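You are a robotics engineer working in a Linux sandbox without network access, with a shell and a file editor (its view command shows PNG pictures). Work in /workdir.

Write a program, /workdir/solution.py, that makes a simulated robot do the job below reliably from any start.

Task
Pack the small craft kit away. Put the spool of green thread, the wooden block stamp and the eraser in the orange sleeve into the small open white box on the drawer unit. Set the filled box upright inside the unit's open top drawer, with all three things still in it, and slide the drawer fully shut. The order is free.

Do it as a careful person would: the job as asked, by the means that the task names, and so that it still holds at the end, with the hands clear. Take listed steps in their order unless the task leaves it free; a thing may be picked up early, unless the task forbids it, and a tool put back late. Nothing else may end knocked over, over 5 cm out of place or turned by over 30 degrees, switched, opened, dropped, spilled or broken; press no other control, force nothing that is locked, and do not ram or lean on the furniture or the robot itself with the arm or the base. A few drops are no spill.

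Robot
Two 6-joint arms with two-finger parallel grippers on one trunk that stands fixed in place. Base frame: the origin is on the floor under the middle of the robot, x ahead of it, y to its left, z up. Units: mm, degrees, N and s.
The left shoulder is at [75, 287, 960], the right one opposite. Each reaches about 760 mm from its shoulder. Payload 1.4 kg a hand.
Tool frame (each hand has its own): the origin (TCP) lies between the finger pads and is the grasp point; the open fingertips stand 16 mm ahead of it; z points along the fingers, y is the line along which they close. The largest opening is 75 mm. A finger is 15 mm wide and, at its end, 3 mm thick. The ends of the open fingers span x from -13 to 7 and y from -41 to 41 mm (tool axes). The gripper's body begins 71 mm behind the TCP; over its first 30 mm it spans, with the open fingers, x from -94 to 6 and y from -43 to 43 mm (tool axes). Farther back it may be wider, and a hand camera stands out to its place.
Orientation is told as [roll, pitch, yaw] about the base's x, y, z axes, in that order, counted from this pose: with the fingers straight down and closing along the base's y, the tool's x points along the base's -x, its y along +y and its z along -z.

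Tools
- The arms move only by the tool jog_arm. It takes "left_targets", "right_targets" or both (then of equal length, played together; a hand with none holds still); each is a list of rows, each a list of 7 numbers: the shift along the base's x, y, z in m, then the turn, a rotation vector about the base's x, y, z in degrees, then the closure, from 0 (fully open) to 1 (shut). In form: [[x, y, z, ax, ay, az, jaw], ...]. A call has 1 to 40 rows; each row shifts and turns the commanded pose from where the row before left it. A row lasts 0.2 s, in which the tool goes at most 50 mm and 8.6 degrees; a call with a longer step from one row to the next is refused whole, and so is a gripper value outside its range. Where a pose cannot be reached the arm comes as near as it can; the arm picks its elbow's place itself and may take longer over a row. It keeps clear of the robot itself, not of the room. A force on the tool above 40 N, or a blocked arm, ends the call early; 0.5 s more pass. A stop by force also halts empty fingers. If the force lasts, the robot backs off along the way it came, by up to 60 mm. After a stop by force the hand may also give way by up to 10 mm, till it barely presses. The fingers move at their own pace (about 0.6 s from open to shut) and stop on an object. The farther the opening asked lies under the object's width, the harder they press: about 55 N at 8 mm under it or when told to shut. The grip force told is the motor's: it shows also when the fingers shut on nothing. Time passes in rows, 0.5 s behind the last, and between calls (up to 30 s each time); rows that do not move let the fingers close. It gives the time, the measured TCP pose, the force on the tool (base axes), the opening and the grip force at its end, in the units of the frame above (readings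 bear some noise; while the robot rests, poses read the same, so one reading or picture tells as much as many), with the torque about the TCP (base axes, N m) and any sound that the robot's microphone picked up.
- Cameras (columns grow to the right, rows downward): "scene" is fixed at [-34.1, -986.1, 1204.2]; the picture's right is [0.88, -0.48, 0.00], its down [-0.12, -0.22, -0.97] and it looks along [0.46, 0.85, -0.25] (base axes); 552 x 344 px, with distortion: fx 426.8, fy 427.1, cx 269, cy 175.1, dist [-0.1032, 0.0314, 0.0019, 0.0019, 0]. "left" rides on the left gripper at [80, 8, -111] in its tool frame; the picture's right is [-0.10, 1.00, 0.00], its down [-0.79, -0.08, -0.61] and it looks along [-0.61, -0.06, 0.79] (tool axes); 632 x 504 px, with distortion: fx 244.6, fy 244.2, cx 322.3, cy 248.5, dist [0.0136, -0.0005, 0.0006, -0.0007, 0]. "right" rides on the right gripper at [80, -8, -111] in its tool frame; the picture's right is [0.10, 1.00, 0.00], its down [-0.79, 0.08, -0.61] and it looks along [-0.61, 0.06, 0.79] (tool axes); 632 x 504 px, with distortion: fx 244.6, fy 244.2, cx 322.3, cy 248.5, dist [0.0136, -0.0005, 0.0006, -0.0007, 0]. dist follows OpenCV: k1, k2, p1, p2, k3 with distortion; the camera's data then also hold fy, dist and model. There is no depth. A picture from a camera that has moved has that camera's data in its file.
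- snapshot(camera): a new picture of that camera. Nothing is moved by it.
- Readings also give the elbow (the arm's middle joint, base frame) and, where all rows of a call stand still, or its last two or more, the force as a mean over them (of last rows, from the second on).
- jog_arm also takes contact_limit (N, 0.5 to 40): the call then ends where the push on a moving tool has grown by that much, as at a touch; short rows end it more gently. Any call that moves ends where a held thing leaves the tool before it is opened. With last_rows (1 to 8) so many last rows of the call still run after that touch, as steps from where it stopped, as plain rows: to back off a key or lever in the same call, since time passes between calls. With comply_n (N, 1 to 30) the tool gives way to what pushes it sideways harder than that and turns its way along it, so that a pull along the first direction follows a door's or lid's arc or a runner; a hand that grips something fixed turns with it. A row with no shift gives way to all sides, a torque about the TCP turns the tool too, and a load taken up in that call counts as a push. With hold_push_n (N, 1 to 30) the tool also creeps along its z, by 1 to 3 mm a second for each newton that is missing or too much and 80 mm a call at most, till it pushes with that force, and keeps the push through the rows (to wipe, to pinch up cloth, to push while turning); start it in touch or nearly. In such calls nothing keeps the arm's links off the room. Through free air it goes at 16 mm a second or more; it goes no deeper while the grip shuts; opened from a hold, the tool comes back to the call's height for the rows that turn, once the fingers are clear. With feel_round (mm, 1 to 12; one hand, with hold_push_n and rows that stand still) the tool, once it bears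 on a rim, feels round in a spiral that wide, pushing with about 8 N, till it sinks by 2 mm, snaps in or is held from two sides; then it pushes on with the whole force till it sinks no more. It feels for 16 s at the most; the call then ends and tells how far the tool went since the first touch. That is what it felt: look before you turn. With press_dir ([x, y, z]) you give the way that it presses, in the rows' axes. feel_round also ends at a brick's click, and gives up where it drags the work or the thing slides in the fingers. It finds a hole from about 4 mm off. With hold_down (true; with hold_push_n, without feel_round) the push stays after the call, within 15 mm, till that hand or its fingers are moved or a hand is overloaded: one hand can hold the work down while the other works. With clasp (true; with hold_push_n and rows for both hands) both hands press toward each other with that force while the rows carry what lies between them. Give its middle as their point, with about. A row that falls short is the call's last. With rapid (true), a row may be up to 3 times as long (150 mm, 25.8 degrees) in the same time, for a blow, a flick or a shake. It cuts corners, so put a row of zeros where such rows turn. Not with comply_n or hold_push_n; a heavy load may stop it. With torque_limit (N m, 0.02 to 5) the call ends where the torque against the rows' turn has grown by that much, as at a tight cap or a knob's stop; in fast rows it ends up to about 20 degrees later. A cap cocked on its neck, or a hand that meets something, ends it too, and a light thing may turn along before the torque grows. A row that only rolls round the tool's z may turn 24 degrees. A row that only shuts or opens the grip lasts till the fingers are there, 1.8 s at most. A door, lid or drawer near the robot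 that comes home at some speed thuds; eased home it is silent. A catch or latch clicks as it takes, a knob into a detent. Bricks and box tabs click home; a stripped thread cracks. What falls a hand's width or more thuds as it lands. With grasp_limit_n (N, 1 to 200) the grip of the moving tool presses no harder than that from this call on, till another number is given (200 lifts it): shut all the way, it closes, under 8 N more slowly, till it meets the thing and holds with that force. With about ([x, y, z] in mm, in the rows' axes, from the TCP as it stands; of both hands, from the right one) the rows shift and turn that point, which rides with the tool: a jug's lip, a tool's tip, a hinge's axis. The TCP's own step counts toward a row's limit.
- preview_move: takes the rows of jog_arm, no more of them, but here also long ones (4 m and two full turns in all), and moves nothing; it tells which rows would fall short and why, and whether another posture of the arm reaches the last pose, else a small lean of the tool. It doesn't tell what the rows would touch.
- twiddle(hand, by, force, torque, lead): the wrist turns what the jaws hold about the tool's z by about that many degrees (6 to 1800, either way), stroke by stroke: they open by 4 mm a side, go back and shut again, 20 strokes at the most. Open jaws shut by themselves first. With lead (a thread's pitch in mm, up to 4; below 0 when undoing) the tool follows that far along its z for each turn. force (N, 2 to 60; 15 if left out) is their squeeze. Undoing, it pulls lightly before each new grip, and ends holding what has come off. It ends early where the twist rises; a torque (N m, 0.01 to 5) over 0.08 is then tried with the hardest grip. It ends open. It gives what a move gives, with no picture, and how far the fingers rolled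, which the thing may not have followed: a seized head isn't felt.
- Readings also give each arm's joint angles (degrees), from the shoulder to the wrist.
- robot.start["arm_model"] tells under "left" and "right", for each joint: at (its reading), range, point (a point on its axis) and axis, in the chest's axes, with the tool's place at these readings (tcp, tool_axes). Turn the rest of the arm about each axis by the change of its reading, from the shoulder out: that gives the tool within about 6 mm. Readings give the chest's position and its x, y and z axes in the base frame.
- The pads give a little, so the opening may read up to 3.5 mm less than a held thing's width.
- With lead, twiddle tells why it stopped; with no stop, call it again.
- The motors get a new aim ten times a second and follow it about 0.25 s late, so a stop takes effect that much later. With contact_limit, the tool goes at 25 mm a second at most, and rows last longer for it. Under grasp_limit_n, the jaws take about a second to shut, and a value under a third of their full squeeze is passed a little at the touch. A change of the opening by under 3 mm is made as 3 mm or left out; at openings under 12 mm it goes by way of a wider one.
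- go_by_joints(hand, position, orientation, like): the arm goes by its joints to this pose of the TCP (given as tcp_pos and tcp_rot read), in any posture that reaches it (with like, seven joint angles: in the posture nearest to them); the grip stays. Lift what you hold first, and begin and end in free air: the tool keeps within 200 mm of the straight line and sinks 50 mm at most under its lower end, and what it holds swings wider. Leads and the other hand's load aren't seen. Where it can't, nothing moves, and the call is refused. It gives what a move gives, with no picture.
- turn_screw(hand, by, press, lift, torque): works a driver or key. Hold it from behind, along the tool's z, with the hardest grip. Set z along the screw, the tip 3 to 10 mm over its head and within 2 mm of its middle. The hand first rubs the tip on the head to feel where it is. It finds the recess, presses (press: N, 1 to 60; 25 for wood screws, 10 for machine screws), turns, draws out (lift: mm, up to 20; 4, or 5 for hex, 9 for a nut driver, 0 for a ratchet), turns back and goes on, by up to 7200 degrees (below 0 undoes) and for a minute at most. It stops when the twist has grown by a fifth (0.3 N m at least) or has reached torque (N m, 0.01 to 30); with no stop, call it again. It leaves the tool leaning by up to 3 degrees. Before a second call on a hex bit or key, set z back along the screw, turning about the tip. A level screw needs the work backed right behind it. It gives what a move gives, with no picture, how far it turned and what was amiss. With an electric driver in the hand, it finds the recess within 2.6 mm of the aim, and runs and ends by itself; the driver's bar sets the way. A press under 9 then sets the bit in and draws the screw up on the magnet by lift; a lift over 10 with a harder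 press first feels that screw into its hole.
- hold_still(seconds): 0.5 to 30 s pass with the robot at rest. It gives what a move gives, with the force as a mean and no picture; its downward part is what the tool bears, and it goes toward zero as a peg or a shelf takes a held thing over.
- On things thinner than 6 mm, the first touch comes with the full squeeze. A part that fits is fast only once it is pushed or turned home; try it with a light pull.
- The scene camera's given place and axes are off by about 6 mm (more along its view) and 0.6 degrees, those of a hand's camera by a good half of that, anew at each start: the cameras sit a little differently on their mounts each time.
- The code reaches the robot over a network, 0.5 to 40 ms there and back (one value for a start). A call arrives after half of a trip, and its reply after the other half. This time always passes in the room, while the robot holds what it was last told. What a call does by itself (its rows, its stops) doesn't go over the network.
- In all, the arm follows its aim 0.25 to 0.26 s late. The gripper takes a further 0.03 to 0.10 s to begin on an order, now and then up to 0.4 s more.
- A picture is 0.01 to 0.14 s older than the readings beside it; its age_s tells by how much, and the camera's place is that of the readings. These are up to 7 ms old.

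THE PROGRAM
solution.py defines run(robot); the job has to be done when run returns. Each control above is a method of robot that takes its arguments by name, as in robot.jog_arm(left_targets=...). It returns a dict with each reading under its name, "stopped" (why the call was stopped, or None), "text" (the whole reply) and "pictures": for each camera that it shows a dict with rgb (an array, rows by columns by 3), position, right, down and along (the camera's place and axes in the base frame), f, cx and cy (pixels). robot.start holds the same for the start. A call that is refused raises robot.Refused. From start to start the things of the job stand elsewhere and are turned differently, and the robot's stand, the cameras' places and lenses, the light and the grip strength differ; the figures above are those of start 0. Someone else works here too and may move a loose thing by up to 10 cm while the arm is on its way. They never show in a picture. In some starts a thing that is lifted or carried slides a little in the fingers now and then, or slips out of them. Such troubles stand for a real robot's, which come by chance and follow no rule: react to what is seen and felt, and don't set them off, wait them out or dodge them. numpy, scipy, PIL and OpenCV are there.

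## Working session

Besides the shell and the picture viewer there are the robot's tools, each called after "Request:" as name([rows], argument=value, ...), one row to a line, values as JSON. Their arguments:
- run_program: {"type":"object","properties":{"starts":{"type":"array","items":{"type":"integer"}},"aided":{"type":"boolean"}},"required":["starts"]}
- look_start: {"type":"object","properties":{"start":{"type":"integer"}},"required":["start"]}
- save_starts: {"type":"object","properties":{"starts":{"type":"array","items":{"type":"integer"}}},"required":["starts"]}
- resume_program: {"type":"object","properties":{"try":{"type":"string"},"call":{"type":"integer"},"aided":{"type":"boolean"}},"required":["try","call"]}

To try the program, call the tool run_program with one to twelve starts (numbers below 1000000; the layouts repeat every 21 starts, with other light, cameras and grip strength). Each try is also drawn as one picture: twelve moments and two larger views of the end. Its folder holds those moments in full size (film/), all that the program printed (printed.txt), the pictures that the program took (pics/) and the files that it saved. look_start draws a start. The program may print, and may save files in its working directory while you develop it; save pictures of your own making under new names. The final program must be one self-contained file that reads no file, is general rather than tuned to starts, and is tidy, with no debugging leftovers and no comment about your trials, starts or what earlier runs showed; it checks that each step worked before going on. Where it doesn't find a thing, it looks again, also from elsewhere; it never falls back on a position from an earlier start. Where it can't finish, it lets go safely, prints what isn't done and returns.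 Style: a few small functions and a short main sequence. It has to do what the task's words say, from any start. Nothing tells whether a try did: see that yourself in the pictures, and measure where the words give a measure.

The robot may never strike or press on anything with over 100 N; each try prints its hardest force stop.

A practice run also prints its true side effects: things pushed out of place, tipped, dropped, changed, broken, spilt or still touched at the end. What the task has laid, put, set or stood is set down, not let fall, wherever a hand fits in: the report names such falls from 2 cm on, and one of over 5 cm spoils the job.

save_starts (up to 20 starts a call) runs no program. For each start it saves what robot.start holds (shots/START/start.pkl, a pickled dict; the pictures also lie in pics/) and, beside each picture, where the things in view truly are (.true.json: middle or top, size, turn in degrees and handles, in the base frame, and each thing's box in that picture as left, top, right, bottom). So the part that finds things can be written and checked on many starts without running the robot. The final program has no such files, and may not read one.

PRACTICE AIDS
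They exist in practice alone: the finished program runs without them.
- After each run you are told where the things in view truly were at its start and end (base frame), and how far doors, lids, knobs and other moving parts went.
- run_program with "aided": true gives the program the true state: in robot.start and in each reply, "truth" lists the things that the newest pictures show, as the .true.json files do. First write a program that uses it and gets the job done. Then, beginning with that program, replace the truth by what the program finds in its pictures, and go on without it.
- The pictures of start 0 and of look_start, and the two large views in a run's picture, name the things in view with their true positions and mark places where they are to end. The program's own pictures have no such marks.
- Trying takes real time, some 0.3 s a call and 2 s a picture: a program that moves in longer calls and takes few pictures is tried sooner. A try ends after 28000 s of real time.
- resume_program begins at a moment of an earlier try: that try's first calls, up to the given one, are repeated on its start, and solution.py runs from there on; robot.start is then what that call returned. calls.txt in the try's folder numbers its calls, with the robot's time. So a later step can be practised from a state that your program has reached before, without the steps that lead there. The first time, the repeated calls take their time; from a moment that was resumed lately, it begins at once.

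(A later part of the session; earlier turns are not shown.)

```bash
cd /workdir && cat parts/p5*.py
```

```text
# ---------------------------------------------------------------- planning

TIPS = np.array([(5, 0, 16), (-5, 0, 16), (7, 0, 13)])
ROOMY = 9                            # more clearance than this gains nothing
PUSH_START = 12                      # how far before the drawer's front a push begins
PRESS, DRAG = 12, 65                 # how far below a thing's top the fingers aim to drag it, and for how far
ROLLS = (0, 45, -45, 90, -90)        # of the shut fingers when they push or drag
Grasp = namedtuple("Grasp", "value arm tool grip width gap")
Move = namedtuple("Move", "value clear grasp tool place")


def clearance(poses, balls, bodies, floor=-np.inf, sunk=ROOMY):
    """How far balls carried at these poses stay from the bodies. The floor counts as sunk."""
    out = np.full(len(poses), 50.)
    for body in bodies:
        local = np.float32(inverse(body.pose) @ poses)
        points = local[:, :3, :3] @ np.float32(balls[:, :3].T) + local[:, :3, 3:]
        for low, high in body.shape.blocks:
            if body.pose[2, 2] > .99 and body.pose[2, 3] + high[2] < floor + 2:
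                low, high = low - (0, 0, sunk), high - (0, 0, sunk)
            away = abs(points - np.float32((low + high) / 2)[:, None]) - np.float32((high - low) / 2)[:, None]
            out = np.minimum(out, (away.max(1) - np.float32(balls[:, 3])).min(1))
    return out


def solid(thing):
    return Body(thing.name, Shape(1, [-thing.size / 2, thing.size / 2]), thing.pose)


def padded(arm, gap):
    """The hand's balls, with more margin round the parts that are far from the fingertips."""
    balls = hand_balls(gap, arm.side)
    balls[:, 3] += 6 * (balls[:, 3] > 0)
    return balls


def reach_value(arm, poses, stretch=0):
    """Minus infinity where the arm cannot go to a pose and above it; else more for an easier pose."""
    slack = arm.slack(poses) + stretch
    keep = slack > 0
    above = arm.raised(poses[keep], hand_balls(30, arm.side)[::3])
    slack[keep] = np.minimum(slack[keep], arm.slack(above) + 16 + stretch)
    return np.where(slack > 0, .2 * np.minimum(slack, 15), -np.inf)


def holds(kit, thing):
    """Ways to pinch a thing: the middle of its upper edge, the closing direction, width and length."""
    top = thing.pose[:3, 3] + (0, 0, thing.height() / 2)
    axes = np.argsort(abs(thing.pose[2, :3]))[:2]
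    if thing is kit.spool and 2 not in axes:
        return [(top, angle, 28, 0) for angle in range(0, 180, 12)]
    ways = [(thing.pose[:3, k], thing.size[k], thing.size[other]) for k, other in zip(axes, axes[::-1])]
    if thing is kit.box:
        return [(top + s * way * (width / 2 - 1.5), bearing(way), 3, length)
                for way, width, length in ways for s in (1, -1)]
    return [(top, bearing(way), width, length) for way, width, length in ways]


def grasp_clearance(kit, arm, thing, tools, gap, ignore=()):
    balls = padded(arm, gap)
    between = (*PINCH, 0) + np.outer(np.linspace(-gap, gap, 11) / 2, (0, 1, 0, 0))
    clear = clearance(tools, np.r_[balls, between], kit.placed(thing, *ignore) + kit.room, thing.bottom())
    if thing is kit.box:
        return np.minimum(clear, clearance(tools, balls, [thing]))
    return clear if kit.box in ignore else np.minimum(clear, clearance(tools, balls[balls[:, 3] > 0], [solid(kit.box)]))


def grasps(kit, arm, thing, ignore=()):
    """A varied choice of good grasps. Fingers that close askew turn the thing square to them."""
    found = {}
    for top, closing, width, length in holds(kit, thing):
        span = max(length / 2 - 15, 0)
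        skews = (0, 14, -14, 28, -28)[:1 if not length or width > 45 else 3 if thing is kit.box else 5]
        offsets = np.linspace(-span, span, 2 * int(span / 12 + .5) + 1)
        if thing in (kit.stamp, kit.eraser):            # by its very end, if it is too far for a better hold
            offsets = np.r_[offsets, length / 2 - 3, 3 - length / 2]
        heading, tilt, offset, depth, skew = grid(closing + np.array([90, -90]), np.arange(-20, 66, 5),
                                                  offsets, (15, 10), skews)
        pinch = top + level(yaw=heading)[:, :3, 0] * offset[:, None] - np.outer(depth, UP)
        tools = hand(heading + skew, tilt)
        tools[:, :3, 3] = pinch - tools[:, :3, :3] @ PINCH
        tools[:, 2, 3] += np.maximum(thing.bottom() + .5 - moved(tools, TIPS)[..., 2].min(1), 0)
        value = reach_value(arm, tools) - .07 * abs(offset) - .03 * abs(tilt - 25) + .3 * depth \
            - .16 * abs(skew) - .25 * max(width - 40, 0) - 8 * (abs(offset) > span)
        for tried in kit.tried:
            value -= 4 * np.exp(-(np.linalg.norm((tools - tried)[:, :3] * (2, 2, 2, .04), axis=(1, 2))) ** 2)
        keep = np.flatnonzero(np.isfinite(value))
        keep = keep[np.argsort(-value[keep])[:500]]
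        for play in (28, 16):
            gaps = np.minimum(width + play + .8 * abs(skew), 75)
            for gap in np.unique(gaps[keep]):
                part = keep[gaps[keep] == gap]
                for k, clear in zip(part, grasp_clearance(kit, arm, thing, tools[part], gap, ignore)):
                    key = (round((heading[k] + skew[k]) % 360 / 24), tilt[k] // 10, np.sign(offset[k]), *np.round(top))
                    worth = value[k] + min(clear, ROOMY) + .06 * play - 18
                    if clear > 3 and (key not in found or worth > found[key].value):
                        square = turn_about(pinch[k], (0, 0, skew[k])) @ thing.pose
                        found[key] = Grasp(worth, arm, tools[k], inverse(tools[k]) @ square, width, gap)
    return sorted(found.values(), key=lambda grasp: -grasp.value)[:24]


def resting(thing):
    """The thing's present way of resting, as a pose over the origin with its length along x."""
    pose = squared(thing.pose, np.zeros(3))
    length = max(pose[:3, :3].T * thing.size[:, None], key=lambda way: np.hypot(*way[:2]))
    return level(z=thing.height(pose) / 2, yaw=-bearing(length)) @ rigid(pose[:3, :3], (0, 0, 0))


def spots(kit, thing, frame, xs, ys, turns, margin):
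    """Poses of a thing on a grid of a level frame that keep a margin from all else, and how much more."""
    x, y, yaw = grid(xs, ys, turns)
    poses = frame @ level(x, y, 0, yaw) @ resting(thing)
    clear = clearance(poses, thing_balls(thing, np.eye(4)), kit.placed(*kit.with_contents(thing)), frame[2, 3], 100)
    return poses[clear > margin], clear[clear > margin] - margin


def in_box(kit, thing):
    """Places in the box, with their merits: on its floor, squarely on a flat item, or else anyhow on one."""
    floor, half = kit.box.pose @ level(z=BOX_FLOOR - BOX_RIM / 2), resting(thing)[2, 3]
    anywhere = np.arange(-42, 43, 6), np.arange(-24, 25, 6), np.arange(0, 360, 15)
    poses, clear = spots(kit, thing, floor, *anywhere, 4)
    places = [(poses, np.minimum(clear - 4, 0) + .03 * abs((inverse(floor) @ poses)[:, 0, 3]))]
    for below in [item for item in kit.packed() if item not in (thing, kit.spool)]:
        height = below.bottom() + below.height() - floor[2, 3]
        if BOX_FLOOR + height + 2 * half < BOX_RIM + 1:
            on = level(*below.pose[:2, 3], floor[2, 3] + height, bearing(below.pose[:3, 0]))
            poses, clear = spots(kit, thing, on, (-4, 0, 4), (0,), np.arange(0, 360, 10), 4)
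            places.append((poses, np.minimum(clear - 4, 0) - 1 - 3 * abs((inverse(on) @ poses)[:, 1, 0])))
        if BOX_FLOOR + height + half < BOX_RIM - 5:
            poses, clear = spots(kit, thing, level(z=height) @ floor, *anywhere, 4)
            aside = np.linalg.norm((poses - below.pose)[:, :2, 3], axis=1)
            places.append((poses, np.minimum(clear - 4, 0) - 8 - .012 * height * aside))
    return [np.concatenate(part) for part in zip(*places)]


def in_drawer(kit, thing):
    xs, ys = np.arange(80, -kit.drawer.pose[0, 3] - 50, 12), np.arange(-90, 91, 15)
    poses, clear = spots(kit, thing, kit.drawer.pose @ level(z=DRAWER_FLOOR), xs, ys, np.arange(0, 360, 15), 12)
    return poses, .4 * np.minimum(clear - 20, 0)


def nearer(kit, thing):
    """Free places on the top, the better the nearer to the arms and the less in the way of other grasps."""
    edge = max(thing.size.max() / 2 + 8, 40)
    poses, clear = spots(kit, thing, np.eye(4), np.arange(edge, 230, 20), np.linspace(edge - 192, 192 - edge, 15),
                         np.arange(0, 360, 30), 12)
    arms = [kit.near_arm(t) for t in ([kit.box] if thing is not kit.box else kit.loose() or [thing])]
    ways = np.array([poses[:, :2, 3] - arm.foot[:2] for arm in arms])
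    askew = abs(np.sin(np.radians(bearing(ways) - bearing(poses[:, :2, 0])))).mean(0) * (thing is not kit.spool)
    merit = .2 * np.minimum(clear - 25, 0) - .08 * np.maximum(np.linalg.norm(ways, axis=2).max(0) - 520, 0) - 4 * askew
    for item in kit.loose() if thing is kit.box else ():
        choice = [g for arm in kit.arms for g in grasps(kit, arm, item, [thing])[:12]]
        if choice:
            merit += np.max([np.where(room_beside(thing, poses, g.tool, padded(g.arm, g.gap)) > 8, g.value, -25)
                             for g in choice], 0)
    return poses, merit


def room_beside(thing, poses, tool, balls):
    """The clearance between balls at a tool's pose and a thing, at each of its poses."""
    low = balls[:, :3] @ tool[2, :3] + tool[2, 3] - balls[:, 3] < 65
    return clearance(thing.pose @ inverse(poses) @ tool, balls[low], [solid(thing)])


def placings(kit, thing, grasp, poses, merit, most, stretch=0):
    """The moves that set a thing down at these places, or as far into the box as the hand fits."""
    tools = poses @ inverse(grasp.grip)
    merit = merit + reach_value(grasp.arm, tools, stretch) + grasp.value - ROOMY - 3
    keep = np.argsort(-merit - RNG.uniform(0, 6, len(merit)))[:min(most, np.isfinite(merit).sum())]
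    floors, moves = np.round(poses[keep, 2, 3] - thing.height(poses[keep]) / 2), []
    others, balls = kit.placed(*kit.with_contents(thing)) + kit.room, padded(grasp.arm, grasp.width + 6)
    for floor in np.unique(floors):
        part = keep[floors == floor]
        for short in (0, 6, 12, 24, 36):
            lifted = level(z=short) @ tools[part]
            clears = clearance(lifted, balls, others, floor)
            moves += [Move(merit[k] + min(clear, ROOMY) - .5 * short - 15 * (short > 15), clear, grasp, tool, poses[k])
                      for k, tool, clear in zip(part, lifted, clears) if clear > 2]
            if floor != round(kit.box.bottom() + BOX_FLOOR) or clears.max() > ROOMY:
                break
    return moves


def all_moves(kit, thing, where):
    """The ways to take a thing to one of the places, the best first and one for each place."""
    choice, best = [g for arm in kit.arms for g in grasps(kit, arm, thing)], {}
    places = where(kit, thing) if choice else None
    for most in (200, 1500):
        for move in (m for grasp in choice for m in placings(kit, thing, grasp, *places, most)):
            key = (*np.round(move.place[:3, 3]), round(bearing(move.tool[:3, 1]) / 20))
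            if key not in best or move.value > best[key].value:
                best[key] = move
        if any(move.value > -12 for move in best.values()):
            break
    return sorted(best.values(), key=lambda move: -move.value)


def next_packing(kit, moves):
    """Of all items' moves into the box, the one that also leaves the best moves for the others."""
    best, best_value = (None, None), -np.inf
    for item in [item for item in moves if moves[item]]:
        firsts = moves[item][:400]
        poses, value = np.array([m.place for m in firsts]), np.array([m.value for m in firsts])
        for other in [other for other in moves if other is not item]:
            after = np.full(len(poses), -25.)
            if moves[other] and other is kit.eraser and kit.stamp not in kit.packed():     # it can go on the stamp
                after[:] = min(moves[other][0].grasp.value - (3 if item is kit.stamp else 6), -1)
            for later in moves[other][:60] + moves[other][60::max(len(moves[other]) // 90, 1)]:
                balls = np.r_[padded(later.grasp.arm, later.grasp.width + 6), thing_balls(other, later.grasp.grip)]
                clear = room_beside(item, poses, later.tool, balls)
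                cramped = np.minimum(clear - min(later.clear, ROOMY), 0)
                after = np.maximum(after, np.where(clear > 3, later.value + cramped, -25))
            value += after
        if value.max() > best_value:
            best, best_value = (item, firsts[value.argmax()]), value.max()
    return *best, best_value


def best_view(kit, arms, point, distance, steep):
    """An arm and a pose from which its camera sees a point well."""
    turn, tilt, far = grid(np.arange(-45, 46, 15), np.arange(-5, 56, 5), distance * np.array([.85, 1, 1.15]))
    sights = LENS + np.outer(far, (-.2, 0, .98))
    patches = np.tile(point + 20 * np.r_[np.eye(3), -np.eye(3)[:2]], (len(far), 1, 1))
    views = []
    for arm in arms:
        poses = hand(bearing(point - arm.foot) + turn, tilt)
        poses[:, :3, 3] = point - (poses[:, :3, :3] @ sights[..., None])[..., 0]
        poses = arm.raised(poses)
        value = reach_value(arm, poses) - .15 * abs(tilt - steep) - .05 * abs(turn) - .02 * abs(far - distance)
        for body in kit.placed(*kit.items):
            frame = inverse(body.pose)
            value -= 3 * hidden(moved(frame, patches), moved(frame @ poses, LENS[None])[:, 0], body.shape.blocks).sum(1)
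        value[clearance(poses, padded(arm, 75), kit.placed() + kit.room) < 10] = -np.inf
        views.append((value.max() + 3 * (arm is kit.busy), arm, poses[value.argmax()]))
    value, arm, pose = max(views, key=lambda view: view[0])
    return (arm, pose) if np.isfinite(value) else None


def touching(points, heading, tilt, roll):
    """Poses that bring the middle of the shut fingertips to these points."""
    poses = hand(heading, tilt, roll=roll)
    poses[:, :3, 3] = points - poses[:, :3, :3] @ (0, 0, 16)
    return poses


def best_drag(kit, thing):
    """An arm, a pose of its shut fingertips in the box or beyond an item's edge, and the way to pull.

    Rubber clings to the top, so for the stamp and the eraser the fingers stay steep enough to hook them."""
    arm, is_box = kit.near_arm(thing), thing is kit.box
    outward = level(yaw=bearing(thing.pose[:3, 3] - arm.foot))[:3, 0]
    tilts = np.arange(41, 63 if thing in (kit.stamp, kit.eraser) else 87, 3)
    turn, tilt, roll, offset, height = grid(np.arange(-15, 16, 5), tilts, ROLLS, np.arange(-44, 45, 3),
                                            (-9, -4) if is_box else (3,))
    points = thing.pose[:3, 3] + np.outer(offset, outward) + np.outer(height + thing.height() / 2, UP)
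    poses = touching(points, bearing(outward) + turn, tilt, roll)
    far_edge = 14 if thing is kit.spool else (thing.size / 2 / (abs(outward @ thing.pose[:3, :3]) + 1e-6)).min()
    best_offset = 0 if is_box else far_edge + 10
    value = reach_value(arm, poses, 2) - .4 * abs(offset - best_offset) - .05 * (abs(turn) + tilt) - 2 * height
    keep, balls = np.flatnonzero(np.isfinite(value) & (offset > 8 - far_edge)), padded(arm, 0)
    clear = np.min([clearance(level(*-way * outward) @ poses[keep], balls, kit.placed(thing) + kit.room, 0, 5)
                    for way in np.linspace(0, DRAG, 4)], 0)
    if is_box:
        clear = np.minimum(clear, clearance(poses[keep], balls, [thing]))
    keep, value = keep[clear > 2], (value[keep] + .3 * np.minimum(clear, ROOMY))[clear > 2]
    return (arm, poses[keep[value.argmax()]], -DRAG * outward) if len(keep) else None


def best_push(kit):
    """An arm, a pose of its shut fingers at the drawer's front, and how far it can push from there."""
    front, best, best_value = kit.drawer.pose[0, 3], None, -np.inf
    heading, tilt, roll, y = grid(np.arange(-90, 91, 10), np.arange(-20, 66, 7), ROLLS, np.arange(-120, 121, 30))
    poses = touching(np.c_[0 * y + front, y, 0 * y - 45], heading, tilt, roll)
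    fingers = moved(poses, np.r_[finger_points(0, 1), finger_points(0, -1)])
    sloping = np.where(fingers[..., 2] < -18, fingers[..., 0], -np.inf).max(1) - front
    poses[:, 0, 3] -= sloping
    for arm in kit.arms:
        balls, start = hand_balls(0, arm.side), level(-PUSH_START) @ poses
        value = reach_value(arm, start) + 4 * poses[:, 0, 2] - .3 * sloping
        value -= .01 * (abs(y) + abs(roll) + np.hypot(*arm.foot[:2]))
        keep = np.flatnonzero(np.isfinite(value) & (sloping < 20))
        room = clearance(start[keep], balls, [kit.unit, kit.drawer] + kit.room)
        value[keep] += np.minimum(room, 12) + .3 * np.minimum(clearance(start[keep], balls, kit.room), 25)
        keep = keep[room > 3]
        keep = keep[clearance(poses[keep], balls[balls[:, 2] < -35], [kit.drawer]) > 4]
        for way in np.linspace(0, -front, 5)[1:]:
            ends = level(way) @ poses[keep]
            clear = clearance(ends, balls[balls[:, 2] < -10], [kit.unit] + kit.room)
            good = (clear > 4) & (arm.slack(level(25) @ ends) > 0)
            worth = .03 * way + 12 * (way == -front) + value[keep] + .5 * np.minimum(clear, 12)
            keep, worth = keep[good], worth[good]
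            if len(keep) and worth.max() > best_value:
                best, best_value = (arm, poses[keep[worth.argmax()]], way), worth.max()
    return best
```

```bash
cd /workdir && cat parts/p6*.py
```

```text
# ---------------------------------------------------------------- handling

def take_turn(kit, arm):
    """Move the other arm out of the way, and let this one get its bearings before its first task."""
    for other in kit.arms:
        if other is not arm:
            other.park()
    kit.busy = arm
    if arm.sighted_at is None:
        look_at(kit, (130, 0, 0), 400, 38, [arm])


def look_at(kit, point, distance, steep, arms=None):
    view = best_view(kit, arms or kit.arms, np.array(point), distance, steep)
    if view is not None:
        arm, pose = view
        if arms is None:
            take_turn(kit, arm)
        arm.rise()
        arm.open(75)
        arm.travel(pose, 15)
        return kit.look(arm), arm.pose @ arm.mount


def survey(kit):
    """Look closely at each thing whose pose is rough, and from one side after another for missing ones."""
    views = [((130, 0, 0), 330, 38), ((200, 110, 0), 260, 40), ((200, -110, 0), 260, 40), ((60, 120, 0), 240, 25),
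             ((60, -120, 0), 240, 25), ((-110, 0, DRAWER_FLOOR), 330, 5), ((300, 0, 0), 300, 50)]
    if kit.box.pose is not None:
        views.insert(1, (kit.box.pose[:3, 3], 230, 0))
    for _ in range(20):
        rough = next((thing for thing in kit.things if thing.pose is not None and thing.doubt == ROUGH), None)
        if rough is not None:
            if look_at(kit, rough.pose[:3, 3], 250, 20) and not rough.seen and rough.inside is None:
                kit.shift(rough, None)
            elif rough.doubt == ROUGH:
                rough.doubt = 4
        elif kit.missing() and views:
            look_at(kit, *views.pop(0))
    if kit.box.pose is None:
        raise Trouble("the box is not in sight")


def descend(arm, pose):
    """Go down to a pose from above it, with a halt on the way to take out the soft arm's drift."""
    top = arm.raised(pose)
    arm.settle(top, 4, 2)
    for stage in [level(z=25) @ pose] * int(top[2, 3] > pose[2, 3] + 35) + [pose]:
        arm.lower(stage)
        arm.settle(stage, 3)


def home_in(kit, arm, pose, aim, short):
    """Bring the hand to just short of a pose, which aim tells anew after each look."""
    for _ in range(5):
        arm.travel(pose)
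        for high in True, False:
            kit.look(arm)
            pose, last = aim(), pose
            if np.linalg.norm((pose - last)[:3, 3]) + 40 * np.linalg.norm((pose - last)[:3, 1]) > 16:
                break
            if high:
                descend(arm, level(z=short) @ pose)
            else:
                arm.settle(level(z=short) @ pose)
        else:
            return pose
    raise Trouble("the hand's aim keeps changing")


def drift(kit, thing, before):
    """The shift and turn of a thing from where it was seen before, which have to be small."""
    if thing.pose is None:
        raise Trouble(f"the {thing.name} is not where it was")
    turn = bearing((thing.pose @ inverse(before))[:3, 0])
    if thing is kit.spool and abs(thing.pose[2, 2]) > .7:
        turn = 0
    shift, tipped = np.linalg.norm((thing.pose - before)[:3, 3]), abs(thing.height() - thing.height(before)) > 3
    if shift > 12 or abs(turn) > 12 or tipped:
        raise Trouble(f"the {thing.name} lies elsewhere now")
    return level(*thing.pose[:3, 3], turn) @ level(*-before[:3, 3])


def pick_up(kit, thing, grasp):
    arm, before = grasp.arm, thing.pose
    kit.tried.append(grasp.tool)
    take_turn(kit, arm)
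    arm.rise()
    arm.open(grasp.gap)
    home_in(kit, arm, grasp.tool, lambda: drift(kit, thing, before) @ grasp.tool, 0)
    held = drift(kit, thing, before) @ grasp.tool @ grasp.grip
    arm.open(0)
    if not .4 * grasp.width < arm.gap < grasp.width + 5:
        arm.open(grasp.gap)
        raise Trouble(f"the fingers missed the {thing.name}")
    arm.load, arm.grip, arm.taken_at = thing, inverse(arm.pose) @ held, arm.pose
    arm.rise()


def release(kit, arm, room):
    kit.shift(arm.load, arm.load_set_down())
    arm.load = None
    arm.open(arm.gap + 2 * np.clip(room, 4.5, 14))
    arm.rise()


def carry(kit, thing, move, where):
    """Keep as near to the planned move as the grip and the places allow when they are seen afresh."""
    arm, frame = move.grasp.arm, kit.box if where is in_box else kit.unit
    planned = inverse(frame.pose) @ move.tool

    def aim():
        nonlocal move, planned
        if arm.gap < EMPTY or kit.box.pose is None:
            raise Trouble(f"the {thing.name} is gone from the hand or the box from its place")
        grasp = move.grasp._replace(grip=inverse(arm.pose) @ arm.load_set_down())
        poses, merit = where(kit, thing)
        off = np.linalg.norm((poses @ inverse(grasp.grip) - frame.pose @ planned)[:, :3], axis=1)
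        moves = placings(kit, thing, grasp, poses, merit - off @ (0, 12, 0, .3), 400, 5)
        if not moves:
            raise Trouble(f"no room for the {thing.name}")
        move = max(moves, key=lambda other: other.value)
        planned = inverse(frame.pose) @ move.tool
        return move.tool

    pick_up(kit, thing, move.grasp)
    pose = home_in(kit, arm, move.tool, aim, 13)
    arm.touch_down(level(z=2) @ pose, max(20 - (pose @ move.grasp.grip - move.place)[2, 3], 8))
    release(kit, arm, move.clear + 1)
    kit.shift(thing, move.place)
    thing.doubt = 4
    kit.look(arm)


def drag(kit, thing):
    """Draw a thing that is too far away to be grasped toward the robot with the fingertips."""
    plan, before = best_drag(kit, thing), thing.pose
    if plan is None:
        return False
    arm, pose, way = plan
    take_turn(kit, arm)
    arm.rise()
    arm.open(0)
    pose = home_in(kit, arm, pose, lambda: level(*(drift(kit, thing, before) @ before - before)[:3, 3]) @ pose, 14)
    arm.lower(pose)
    pose = level(z=-PRESS * (thing is not kit.box)) @ pose
    arm.go([level(*way * k) @ pose for k in np.linspace(0, 1, 12)], 6)
    kit.shift(thing, level(*way) @ thing.pose)
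    thing.doubt = ROUGH
    look_at(kit, thing.pose[:3, 3], 260, 35)
    return True


def let_go(kit):
    """Put back what a hand still holds, doubt where the things are, and raise the hands."""
    for arm in kit.arms:
        if arm.load is not None:
            thing = arm.load
            arm.rest()
            lost = arm.gap < EMPTY
            if not lost:
                try:
                    arm.travel(arm.taken_at)
                    kit.look(arm)
                    arm.touch_down(arm.taken_at, np.inf)
                except Trouble as trouble:
                    print("In putting back:", trouble)
                    lost = True
            release(kit, arm, 8)
            if lost:
                kit.shift(thing, None)
                kit.fallen.append(thing)
        arm.rise()
    for thing in [kit.box] + kit.loose():
        thing.doubt = ROUGH


# ---------------------------------------------------------------- the job

def bring(kit, thing, where):
    """Carry a thing to the best of these places. Tells whether there was one, other than where it is."""
    moves = all_moves(kit, thing, where)
    if moves and np.linalg.norm((moves[0].place - thing.pose)[:3]) > 25:
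        carry(kit, thing, moves[0], where)
        return True
    return False


def out_of_reach(kit, thing):
    return not any(grasps(kit, arm, thing, kit.things) for arm in kit.arms)


def remedies(kit, moves, loss):
    """What may make packing easier. Where the hand fits badly into the box on the top, it is filled in the drawer."""
    fetch = [(item, nearer) for item in moves if not moves[item] or moves[item][0].value < -8]
    if kit.stowed():
        return fetch + [(kit.box, nearer)] * (not any(moves.values()))
    return [(kit.box, nearer)] + fetch + [(kit.box, in_drawer)] * int(loss > 8)


def pack_one(kit, tried):
    """Put one more item in the box, or else bring the box or an item to where that is easier."""
    for thing in [kit.box] + kit.loose():
        if out_of_reach(kit, thing) and drag(kit, thing):
            return
    moves = {item: all_moves(kit, item, in_box) for item in kit.loose()}
    item, move, value = next_packing(kit, moves)
    loss = -6 * len(moves) - 2 - value
    for thing, where in remedies(kit, moves, loss) if loss > 0 else []:
        remedy = (thing, where, kit.stowed(), len(moves))
        if remedy not in tried and bring(kit, thing, where):
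            tried.append(remedy)
            return
    if item is not None:
        carry(kit, item, move, in_box)
    elif not any(drag(kit, thing) for thing in moves if thing.pose[0, 3] > DRAG + 30):
        raise Trouble("no way to pack the " + ", ".join(thing.name for thing in moves))


def stow_box(kit):
    if not (bring(kit, kit.box, in_drawer) or bring(kit, kit.box, nearer) or drag(kit, kit.box)):
        raise Trouble("no way to carry the box")


def lay_again(kit, thing):
    """Take up a thing that slipped from the fingers and fell into its place, and set it down properly."""
    where, landed = (in_drawer, kit.stowed()) if thing is kit.box else (in_box, thing in kit.packed())
    moves = all_moves(kit, thing, where) if landed else []
    if moves:
        carry(kit, thing, moves[0], where)


def pack(kit, tried):
    """One step toward a filled box in the drawer. Tells whether that is reached."""
    take_turn(kit, kit.busy or kit.near_arm(kit.box))
    survey(kit)
    if not kit.loose():
        look_at(kit, kit.box.pose[:3, 3], 230, 0)
        for item in kit.packed():
            if not item.seen:
                kit.shift(item, None)
        survey(kit)
    if kit.fallen:
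        lay_again(kit, kit.fallen.pop())
    elif kit.loose():
        pack_one(kit, tried)
    elif not kit.stowed():
        stow_box(kit)
    else:
        return True
    return False


def shut_drawer(kit):
    """Push the drawer in as far as one pose of the hand allows. Tells whether it is then shut."""
    push, before = best_push(kit), kit.drawer.pose[0, 3]
    if push is None:
        raise Trouble("no way to push the drawer")
    arm, pose, way = push
    start = level(-PUSH_START) @ pose
    take_turn(kit, arm)
    arm.rise()
    arm.open(0)
    home_in(kit, arm, start, lambda: start, 0)
    stalls, arm.clicked = 0, False
    arm.go([level(x) @ pose for x in np.arange(0, way - 10, 10)], 12)
    while before + way > -1 and stalls < (1 if arm.clicked else 5) and (arm.pose - pose)[0, 3] < way + 20:
        reached = (arm.pose - pose)[0, 3]
        arm.follow([level(reached + (5 if arm.clicked else 12)) @ pose], 4, contact_limit=20)
        stalls += (arm.pose - pose)[0, 3] < reached + 3
    front = min(before + (arm.pose - pose)[0, 3], 0)
    kit.drawer.pose = level(front)
    if kit.box.pose is not None:
        kit.shift(kit.box, level(front - before) @ kit.box.pose)
    arm.settle(level(-35) @ arm.pose, 12)
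    if arm.clicked and front > -15:
        return True
    view = look_at(kit, (front, 0, -22), 280, 15)
    if view is not None:
        kit.drawer.pose = level(min(-kit.find_opening(*view, np.arange(0, 340, 2)), front))
    return kit.drawer.pose[0, 3] > -7


def persist(kit, step, tries, *args):
    """Repeat a step until it tells that its aim is reached, starting afresh after any trouble."""
    troubled = False
    for _ in range(tries):
        try:
            if troubled:
                let_go(kit)
            troubled = False
            if step(kit, *args):
                return
        except (Trouble, kit.robot.Refused) as trouble:
            print("Starting afresh:", trouble)
            troubled = True
    let_go(kit)
    raise Trouble("too many attempts")


def run(robot):
    kit, todo = Kit(robot), ["the filled box is not in the drawer", "the drawer is not shut"]
    try:
        persist(kit, Kit.find_unit, 5)
        persist(kit, pack, 26, [])
        todo[:1] = [f"the {name} was not seen in the box" for name in kit.missing()]
        persist(kit, shut_drawer, 5)
        todo.pop()
        for arm in kit.arms:
            arm.park()
    except (Trouble, robot.Refused) as trouble:
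        print("Stopped:", trouble)
    print("Not done: " + "; ".join(todo) if todo else "The kit is packed away.")
```

```bash
cd /workdir && cat debug.py inject3.py; cat mc.py; cat sm.py; cat lg.sh; cat m.py
```

```text
# ---- dev logging
import time as _time, pickle as _pickle, traceback as _tb
np.set_printoptions(precision=1, suppress=True, linewidth=200)
_N = {'spool': 'thread spool', 'box': 'storage box', 'stamp': 'wood block stamp', 'eraser': 'eraser'}
_D = dict(n=0, truth={}, U=None, t=0, t0=_time.time(), looks=[])
_logf = open('log.txt', 'w')
def _log(*a):
    print(f'[{_D["t"]:5.0f}|{_time.time()-_D["t0"]:4.0f}]', *a, file=_logf, flush=True)
def _tl(T): return f'({T[0,3]:.0f},{T[1,3]:.0f},{T[2,3]:.0f} t{np.degrees(np.arccos(np.clip(-T[2,2],-1,1))):.0f} h{bearing(T[:3,2]-T[:3,0]):.0f})'
def _note(r):
    _D['t'] = r.get('time_s', _D['t'])
    if r.get('truth'):
        tr = r['truth']; tr = tr['things'] if isinstance(tr, dict) and 'things' in tr else tr
        _D['truth'] = {t['name']: t for t in tr} if isinstance(tr, list) else tr
        t = _D['truth'].get('top craft drawer unit drawer inside')
        if _D['U'] is None and t: _D['U'] = level(t['top'][0], t['top'][1], 780, t['yaw'] + 90) @ level(40)
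class _Rob:
    def __init__(s, r): s.r = r; s.start = r.start; s.Refused = r.Refused; s.n = 0; _note(r.start); _pickle.dump((0, 'start', {}, {q: v for q, v in r.start.items() if q not in ('truth', 'pictures', 'text')}), open('jogs.pkl', 'wb'))
    def __getattr__(s, k):
        def f(**kw):
            r = getattr(s.r, k)(**kw); _note(r); s.n += 1
            if k in ('jog_arm', 'hold_still'):
                with open('jogs.pkl', 'ab') as jf: _pickle.dump((s.n, k, kw, {q: v for q, v in r.items() if q not in ('truth', 'pictures', 'text')}), jf)
            if k == 'jog_arm':
                a = 'left' if 'left_targets' in kw else 'right'; rows = np.array(kw[a + '_targets'])
                _log(f'  #{s.n} jog {a[0]} n{len(rows)} d{rows[:,:3].sum(0)*1000} r{np.linalg.norm(rows[:,3:6].sum(0)):.0f} -> {np.array(r[a+"_tcp_pos"])} F{np.array(r[a+"_contact_force"])} gap {r[a+"_finger_gap"]}', r['stopped'] or '', *[l for l in r['text'].split('\n') if 'sound' in l.lower() or 'heard' in l.lower()])
            return r
        return f
def _draw(pic, eye, bodies, k=1):
    im = np.ascontiguousarray(pic.data['rgb'][..., ::-1]).copy()
    for b in bodies:
        if b.pose is None: continue
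        free = pic.free; pic.free = np.ones_like(free)
        P, _, _, seen, _ = pic.view(b.shape.edges, b.pose[None], eye, screens_of(b, [o for o in bodies if o.pose is not None])); pic.free = free
        for x, y in zip(*pic.pixels(P[seen])): cv2.circle(im, (int(round(x)), int(round(y))), 1, (0, 0, 255) if b.seen or b.colour is None else (255, 0, 0), -1)
    return im
def _state(kit):
    return dict(extra={b.name: (b.doubt, b.inside) for b in kit.things}, bodies={b.name: (None if b.pose is None else b.pose.copy()) for b in [kit.unit, kit.drawer] + kit.things}, base=kit.arms[0].base,
                arms={a.name: {k: (v.name if isinstance(v, Body) else v) for k, v in a.__dict__.items() if k != 'robot'} for a in kit.arms})
def _beliefs(kit):
    out = []
    for b in kit.things:
        s = b.name[:3] + ('+' if b.seen else '-')
        if hasattr(b, 'report'): s += '[%.0f %.0f %.0f]' % tuple(np.array(b.report) * 10); del b.report
        if b.pose is not None:
            s += '(%.0f,%.0f,%.0f y%.0f%s)' % (*b.pose[:3, 3], bearing(b.pose[:3, 0]) % 180, '' if b.pose[2, 2] > .99 else ' L%.0f' % np.degrees(np.arccos(np.clip(b.pose[2, 2], -1, 1))))
            t = _D['truth'].get(_N[b.name])
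            if t and _D['U'] is not None and 'centre' in t:
                T = inverse(_D['U']) @ level(*t['centre'], t.get('yaw', 0))
                s += 'e(%.0f,%.0f,%.0f y%.0f)' % (*(b.pose - T)[:3, 3], 0 if b is kit.spool else (bearing(b.pose[:3, 0]) - bearing(T[:3, 0]) + 90) % 180 - 90)
        out.append(s)
    return ' '.join(out) + ' dr%.0f' % kit.drawer.pose[0, 3]
_quality = Kit.quality
def _quality2(kit, picture, eye, thing, pose, screens):
    thing.report = _quality(kit, picture, eye, thing, pose, screens); return thing.report
Kit.quality = _quality2
_look = Kit.look
def _look2(kit, arm):
    before, st = arm.pose, _state(kit)
    pic = _look(kit, arm); _D['n'] += 1
    _log(f'LOOK {_D["n"]} {arm.name[0]} {_tl(arm.pose)} corr{step_between(before, arm.pose)}', _beliefs(kit))
    im = _draw(pic, arm.pose @ arm.mount, [kit.unit, kit.drawer] + kit.things)[::-1, ::-1].copy()
    cv2.putText(im, str(_D['n']), (5, 25), 0, .9, (0, 255, 255), 2); cv2.imwrite(f'look{_D["n"]:02d}.jpg', im)
    _pickle.dump(dict(data=pic.data, state=st, arm=arm.name, truth=_D['truth'], U=_D['U'], after=_state(kit)), open(f'look{_D["n"]:02d}.pkl', 'wb'))
    return pic
Kit.look = _look2
_carry = carry
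def carry(kit, thing, move, where):
    g = move.grasp
    _log(f'CARRY {thing.name} {where.__name__} {g.arm.name} from {_tl(g.tool)} w{g.width:.0f} gap{g.gap:.0f} g{g.value:.0f} to {_tl(move.tool)} v{move.value:.0f} c{move.clear:.0f}')
    return _carry(kit, thing, move, where)
_drag = drag
def drag(kit, thing):
    _log(f'DRAG {thing.name}'); return _drag(kit, thing)
def print(*a, _p=print, **k):
    if 'file' not in k: _log('PRINT', *a)
    _p(*a, **k)
_lower = Arm.lower
def _lower2(arm, pose, *a, **k):
    try: return _lower(arm, pose, *a, **k)
    finally: _log(f' lower to {_tl(pose)} left {step_between(arm.pose, pose)}')
Arm.lower = _lower2
_run = run
def run(robot):
    try: _run(_Rob(robot))
    except Exception:
        _log(_tb.format_exc()); raise
    finally: _log('END')

# ---- practice only: push things far out first, to make layouts that test the reach
def _push_out(kit, thing, goal):
    for _ in range(3):
        arm = kit.near_arm(thing); take_turn(kit, arm)
        r = np.linalg.norm(thing.pose[:2, 3] - arm.foot[:2])
        if r > goal - 4: break
        out = level(yaw=bearing(thing.pose[:3, 3] - arm.foot))[:3, 0]
        edge = (thing.size / 2 / (abs(out @ thing.pose[:3, :3]) + 1e-6)).min()
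        p = thing.pose[:3, 3] - out * (edge + 16); p[2] = 8
        pose = touching(p[None], bearing(out) + np.zeros(1), np.array([56.]), np.array([90.]))[0]
        arm.rise(); arm.open(0); home_in(kit, arm, pose, lambda: pose, 0)
        arm.go([level(*out * k) @ pose for k in np.linspace(0, min(goal - r, 60) + 11, 10)], 8)
        arm.go([level(*-out * 15) @ arm.pose], 8)
        thing.doubt = ROUGH; look_at(kit, thing.pose[:3, 3], 260, 35, [arm])
    _log('PRINT set up', thing.name, np.linalg.norm(thing.pose[:2, 3] - arm.foot[:2]), bearing(thing.pose[:3, 0]) - bearing(out))
_pack = pack
def pack(kit, tried):
    if not _D.get('set'):
        _D['set'] = 1; take_turn(kit, kit.arms[1]); survey(kit)
        goal = 722 + 20 * (kit.robot.start['left_finger_gap'] * 0 + abs(kit.arms[0].base[0, 3]) * 977 % 1)
        for thing in kit.stamp, kit.eraser: _push_out(kit, thing, goal)
    return _pack(kit, tried)
# offline Monte-Carlo of the packing policy: python mc.py POLICY first_seed n_seeds [layouts]
import os; os.environ['OMP_NUM_THREADS']=os.environ['OPENBLAS_NUM_THREADS']='1'
from sim_plan import *
import sim_plan, core, re
from multiprocessing import Pool
G=dict()
def shove(k,b,r):
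    for _ in range(200):
        d=r.uniform(40,100); a=r.uniform(0,360)
        p=nudged(b.pose,(d*np.cos(np.radians(a)),d*np.sin(np.radians(a)),0,0,0,r.uniform(-40,40)))
        pts=moved(p,b.shape.edges[:,:3])
        if pts[:,0].min()>3 and abs(pts[:,1]).max()<195 and pts[:,0].max()<400 and clearance(p[None],thing_balls(b,np.eye(4)),[solid(o) for o in k.things if o not in k.with_contents(b) and o.pose is not None and o.pose[2,3]>0])[0]>5:
            if np.linalg.norm(p[:2,3]-k.near_arm(b).foot[:2])<max(720,np.linalg.norm(b.pose[:2,3]-k.near_arm(b).foot[:2])):
                k.shift(b,p); OUT.append('SHOVE-'+b.name[:3]); return
def do2(k,b,m,where):
    r=G['r']; G['n']+=1
    if G['n']==G['at'] and b.inside is None and b.pose[2,3]>0: shove(k,b,r); raise Trouble('moved')
    do(k,b,m,where); k.shift(b,nudged(b.pose,(*r.normal(0,1.3,2),0,0,0,r.normal(0,2))))
core.carry=do2
def one(a):
    s,seed=a; r=np.random.default_rng(seed*100+s); core.RNG.bit_generator.state=np.random.default_rng(seed).bit_generator.state
    G.update(r=r,n=0,at=r.integers(1,5) if seed%3 else -1); k=true_kit(s)
    for b in k.things: k.shift(b,nudged(b.pose,(*r.normal(0,1.5,2),0,0,0,r.normal(0,1.5))))
    for b in k.things: b.seen=1
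    try: return s,seed,simulate(k)
    except Exception as e: return s,seed,' '.join(OUT)+' CRASH '+repr(e)
def cost(t):
    steps=re.findall(r'(\w+)>(\w+)\[\w(-?\d+) w\d+ g(-?\d+) c(\d+)(?: \+(\d+))?',t)
    return dict(n=len(steps),drag=t.count('DRAG'),tight=sum(int(x[4])<5 for x in steps),poor=sum(int(x[3])<-5 for x in steps),d12=sum(x[5]=='12' for x in steps),
                drop=sum(int(x[5] or 0)>15 for x in steps),fail=int(any(w in t for w in('LOOP','FAIL','CRASH'))),first=int(not re.search(r'box>wer\[[^]]*\]$',t)))
if __name__=='__main__':
    if sys.argv[1]!='-': exec(open('/workdir/policies.py').read()); core.pack_one=globals()[sys.argv[1]]
    jobs=[(s,seed) for s in [int(a) for a in sys.argv[4:]] or range(21) for seed in range(int(sys.argv[2]),int(sys.argv[2])+int(sys.argv[3]))]
    with Pool(2) as p: res=p.map(one,jobs,1)
    open(f'/tmp/mc_{sys.argv[1]}.txt','w').write('\n'.join(f'{s} {seed} {t}' for s,seed,t in res))
    cs=[cost(t) for _,_,t in res]; print(sys.argv[1],len(cs),{k:sum(c[k] for c in cs) for k in cs[0]},'bad',[(s,seed) for (s,seed,_),c in zip(res,cs) if c['fail'] or c['drop']])
import sys,re,glob
def summary(d,full=False):
    out=[]; n=0
    for l in open(d+'/log.txt'):
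        l=re.sub(r'  +',' ',l.rstrip()); body=l[l.find(']')+2:]
        if ' jog ' in l:
            m=re.search(r'gap [\d.-]+ +(\S.*)',l)
            if m and 'tool changed' not in m.group(1): out.append('!'+body.split()[0]+' '+m.group(1)[:60])
        elif body.startswith('LOOK'):
            n=body.split()[1]; bad=[]
            for name,seen,e in re.findall(r'(box|sta|era|spo)([+-])(?:\[[^]]*\])?(?:\([^)]*\)(?:e\(([^)]*)\))?|(?= ))',body[body.find(']'):]):
                if e and seen=='+':
                    v=[float(x) for x in re.findall(r'-?\d+',e)[:4]]
                    if max(map(abs,v[:3]))>9 or abs(v[3])>7: bad.append(f'{name}e({e})')
            bad+=[x+'?' for x in re.findall(r'(box|sta|era|spo)[-+](?:\[[^]]*\])? ',body)]
            c=[float(x) for x in re.search(r'corr\[([^]]*)\]',body).group(1).split()]
            if max(map(abs,c[:3]))>12: bad.append('corr%s'%c[:3])
            if bad: out.append(f'L{n}:'+','.join(bad))
        elif body.startswith('CARRY'):
            w=body.split(); t=re.findall(r' t(\d+)',body); out.append(f'\n  {n}|{w[1][:3]}>{w[2][-3:]} {w[3][0]} t{t[0]} '+' '.join(re.findall(r' ([wgc]-?\d+)',body)))
        elif body.startswith('DRAG'): out.append(f'\n  {n}|'+body)
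        elif body.startswith('PRINT'): out.append(f'<{n}|{body[6:]}>')
        elif body.startswith('lower') or body.startswith(' lower'): pass
        elif body.startswith('END'): out.append(l[:12])
        else: out.append('\n'+l[:200])
    return ' '.join(out)
if __name__=='__main__':
    for d in sorted(glob.glob(f'runs/{int(sys.argv[1]):03d}_start'+(sys.argv[2] if len(sys.argv)>2 else '*'))): print(d[5:],summary(d))
#!/bin/bash
grep -v ' jog ' /workdir/runs/$(printf %03d $1)_start$2/log.txt | sed -e 's/corr\[\([^]]*\)\]/c[\1]/; s/  */ /g' | cut -c1-${3:-260}
import sys,glob,cv2,numpy as np
d=f"/workdir/runs/{int(sys.argv[1]):03d}_start{sys.argv[2]}"
ims=[cv2.imread(f'{d}/look{int(n):02d}.jpg') for n in sys.argv[3:]]
c=2 if len(ims)<=4 else 3
while len(ims)%c: ims.append(ims[0]*0)
im=np.vstack([np.hstack(ims[i:i+c]) for i in range(0,len(ims),c)])
if c==3: im=cv2.resize(im,None,fx=.75,fy=.75,interpolation=cv2.INTER_AREA)
cv2.imwrite('/workdir/viz/a.png',im)
```

```bash
cd /workdir && ls runs | tail -20; python sm.py 32 2>&1 | cut -c1-220 | head -150
```

```text
025_start191
025_start194
025_start197
026_start181
027_start211
027_start214
027_start217
027_start222
027_start235
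027_start238
027_start243
027_start259
028_start238
029_start238
030_start238
031_start238
032_start28
032_start4
032_start49
032_start7
032_start28 L1:era? L2:era? L3:era? L4:era? L5:era? L6:era? L7:era? L8:era? L9:era? L10:era? L11:era? L12:era? <12|set up stamp 734.8193129111768 162.28575885761492> 
[ 109| 104] Traceback (most recent call last): 
 File "solution.py", line 1648, in run 
 try: _run(_Rob(robot)) 
 ~~~~^^^^^^^^^^^^^ 
 File "solution.py", line 1553, in run 
 persist(kit, pack, 26, []) 
 ~~~~~~~^^^^^^^^^^^^^^^^^^^ 
 File "solution.py", line 1540, in persist 
 if step(kit, *args): 
 ~~~~^^^^^^^^^^^^ 
 File "solution.py", line 1674, in pack 
 for thing in kit.stamp, kit.eraser: _push_out(kit, thing, goal) 
 ~~~~~~~~~^^^^^^^^^^^^^^^^^^ 
 File "solution.py", line 1658, in _push_out 
 r = np.linalg.norm(thing.pose[:2, 3] - arm.foot[:2]) 
 ~~~~~~~~~~^^^^^^^ 
TypeError: 'NoneType' object is not subscriptable 
 [ 109| 104] 
032_start4 <12|set up stamp 727.1246545719858 -88.75603289002964> <21|set up eraser 730.6394962924569 181.13606007012288> 
  21|DRAG stamp 
  24|DRAG stamp 
  27|DRAG stamp 
  30|DRAG stamp 
  33|DRAG spool 
  36|DRAG spool 
  39|box>rer r t55 w3 g-2 c28 
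  44|era>rer l t65 w22 g-14 c10 
  49|box>wer l t40 w3 g-0 c18 
  54|era>box r t30 w22 g0 c10 
  59|box>rer r t40 w3 g-0 c27 
  64|box>wer r t40 w3 g-0 c12 
  69|DRAG stamp 
  72|sta>box r t40 w32 g-6 c10 
  77|spo>rer r t55 w28 g-1 c26 
  82|spo>box l t30 w28 g0 c5 !#577 heard: click <93|The kit is packed away.> [ 1060| 859]
032_start49 L1:corr[3.8, 14.0, 7.8] L2:erae(24,2,0 y-2),corr[6.8, 18.7, 3.8] L3:erae(24,3,0 y-2) L6:erae(24,3,0 y-2) <6|set up stamp 731.3296822291616 -42.169049396074826> L7:erae(24,3,0 y-1) L8:erae(21,4,0 y0) <15|set u
  15|box>rer r t65 w3 g-6 c33 
  21|sta>rer r t65 w32 g-11 c9 !#138 stopped in row 2 (right hand): the force on the tool passed  <22|Starting afresh: the right arm stopped: stopped in row 2 (right hand): the force on the tool passed its limit at 40 N 
  24|sta>rer r t65 w32 g-17 c10 
  29|era>rer l t60 w22 g-3 c10 
  34|box>wer l t55 w3 g-3 c16 
  39|spo>rer r t55 w28 g-1 c14 
  44|sta>rer r t60 w32 g-2 c10 
  49|sta>box r t35 w32 g-3 c5 
  54|spo>rer r t50 w28 g-1 c25 L57:spoe(10,-3,-6 y0) L58:spoe(11,-3,-4 y0) 
  59|era>box l t50 w22 g-2 c10 
  64|spo>box r t35 w28 g-4 c2 !#451 heard: click <72|The kit is packed away.> [ 776| 706] 
032_start7 L1:era? L2:era? L3:era? L4:era? L5:era? L6:era? L7:era? <12|set up stamp 731.1084252499985 145.31722735204892> <21|set up eraser 712.3143934096264 181.28945102117632> 
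  21|DRAG stamp 
  24|DRAG stamp 
  27|DRAG stamp !#169 heard: thud L30:spo? L31:spo? L32:spo? L33:spo? L34:spo? L35:spo? L36:spo? L37:spo? 
  37|DRAG stamp L38:spo? L39:spo? L40:spo? L41:spo? L42:spo? L43:spo? L44:spo? L45:spo? L46:spo? L47:spo? 
  47|box>rer r t65 w3 g-10 c33 L48:spo? L49:spo? L50:spo? L51:spo? L52:spo? L53:spo? L54:spo? L55:spo? L56:spo? L57:spo? L58:spo? L59:spo? 
  59|sta>rer r t60 w32 g-21 c10 L60:spo? L61:spo? L62:spo? L63:spo? L64:spo? L65:spo? L66:spo? L67:spo? L68:spo? L69:spo? L70:spo? L71:spo? 
  71|era>rer l t60 w22 g-5 c10 L72:spo? L73:spo? L74:spo? L75:spo? L76:spo? L77:spo? L78:spo? L79:spo? L80:spo? L81:spo? L82:spo? L83:spo? 
  83|sta>box r t60 w32 g-1 c5 L84:spo? L85:spo? L86:spo? L87:spo? L88:spo? L89:spo? L90:spo? L91:spo? L92:spo? L93:spo? L94:spo? L95:spo? 
  95|era>box l t60 w22 g-1 c7 L96:spo? L97:spo? L98:spo? L99:spo? L100:spo? L101:spo? L102:spo? L103:spo? L104:spo? L105:spo? L106:spo? L107:spo? L108:spo? L109:spo? L110:spo? L111:spo? L112:spo? L113:spo? L114:spo? L115
  115|box>wer r t55 w3 g-5 c17 L116:spo? L117:spo? L118:spo? L119:spo? L120:spo? L121:spo? L122:spo? L123:spo? L124:spo? L125:spo? L126:spo? L127:spo? L128:spo? L129:spo? L130:spo? L131:spo? L132:spo? L133:spo? L134:spo?
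```

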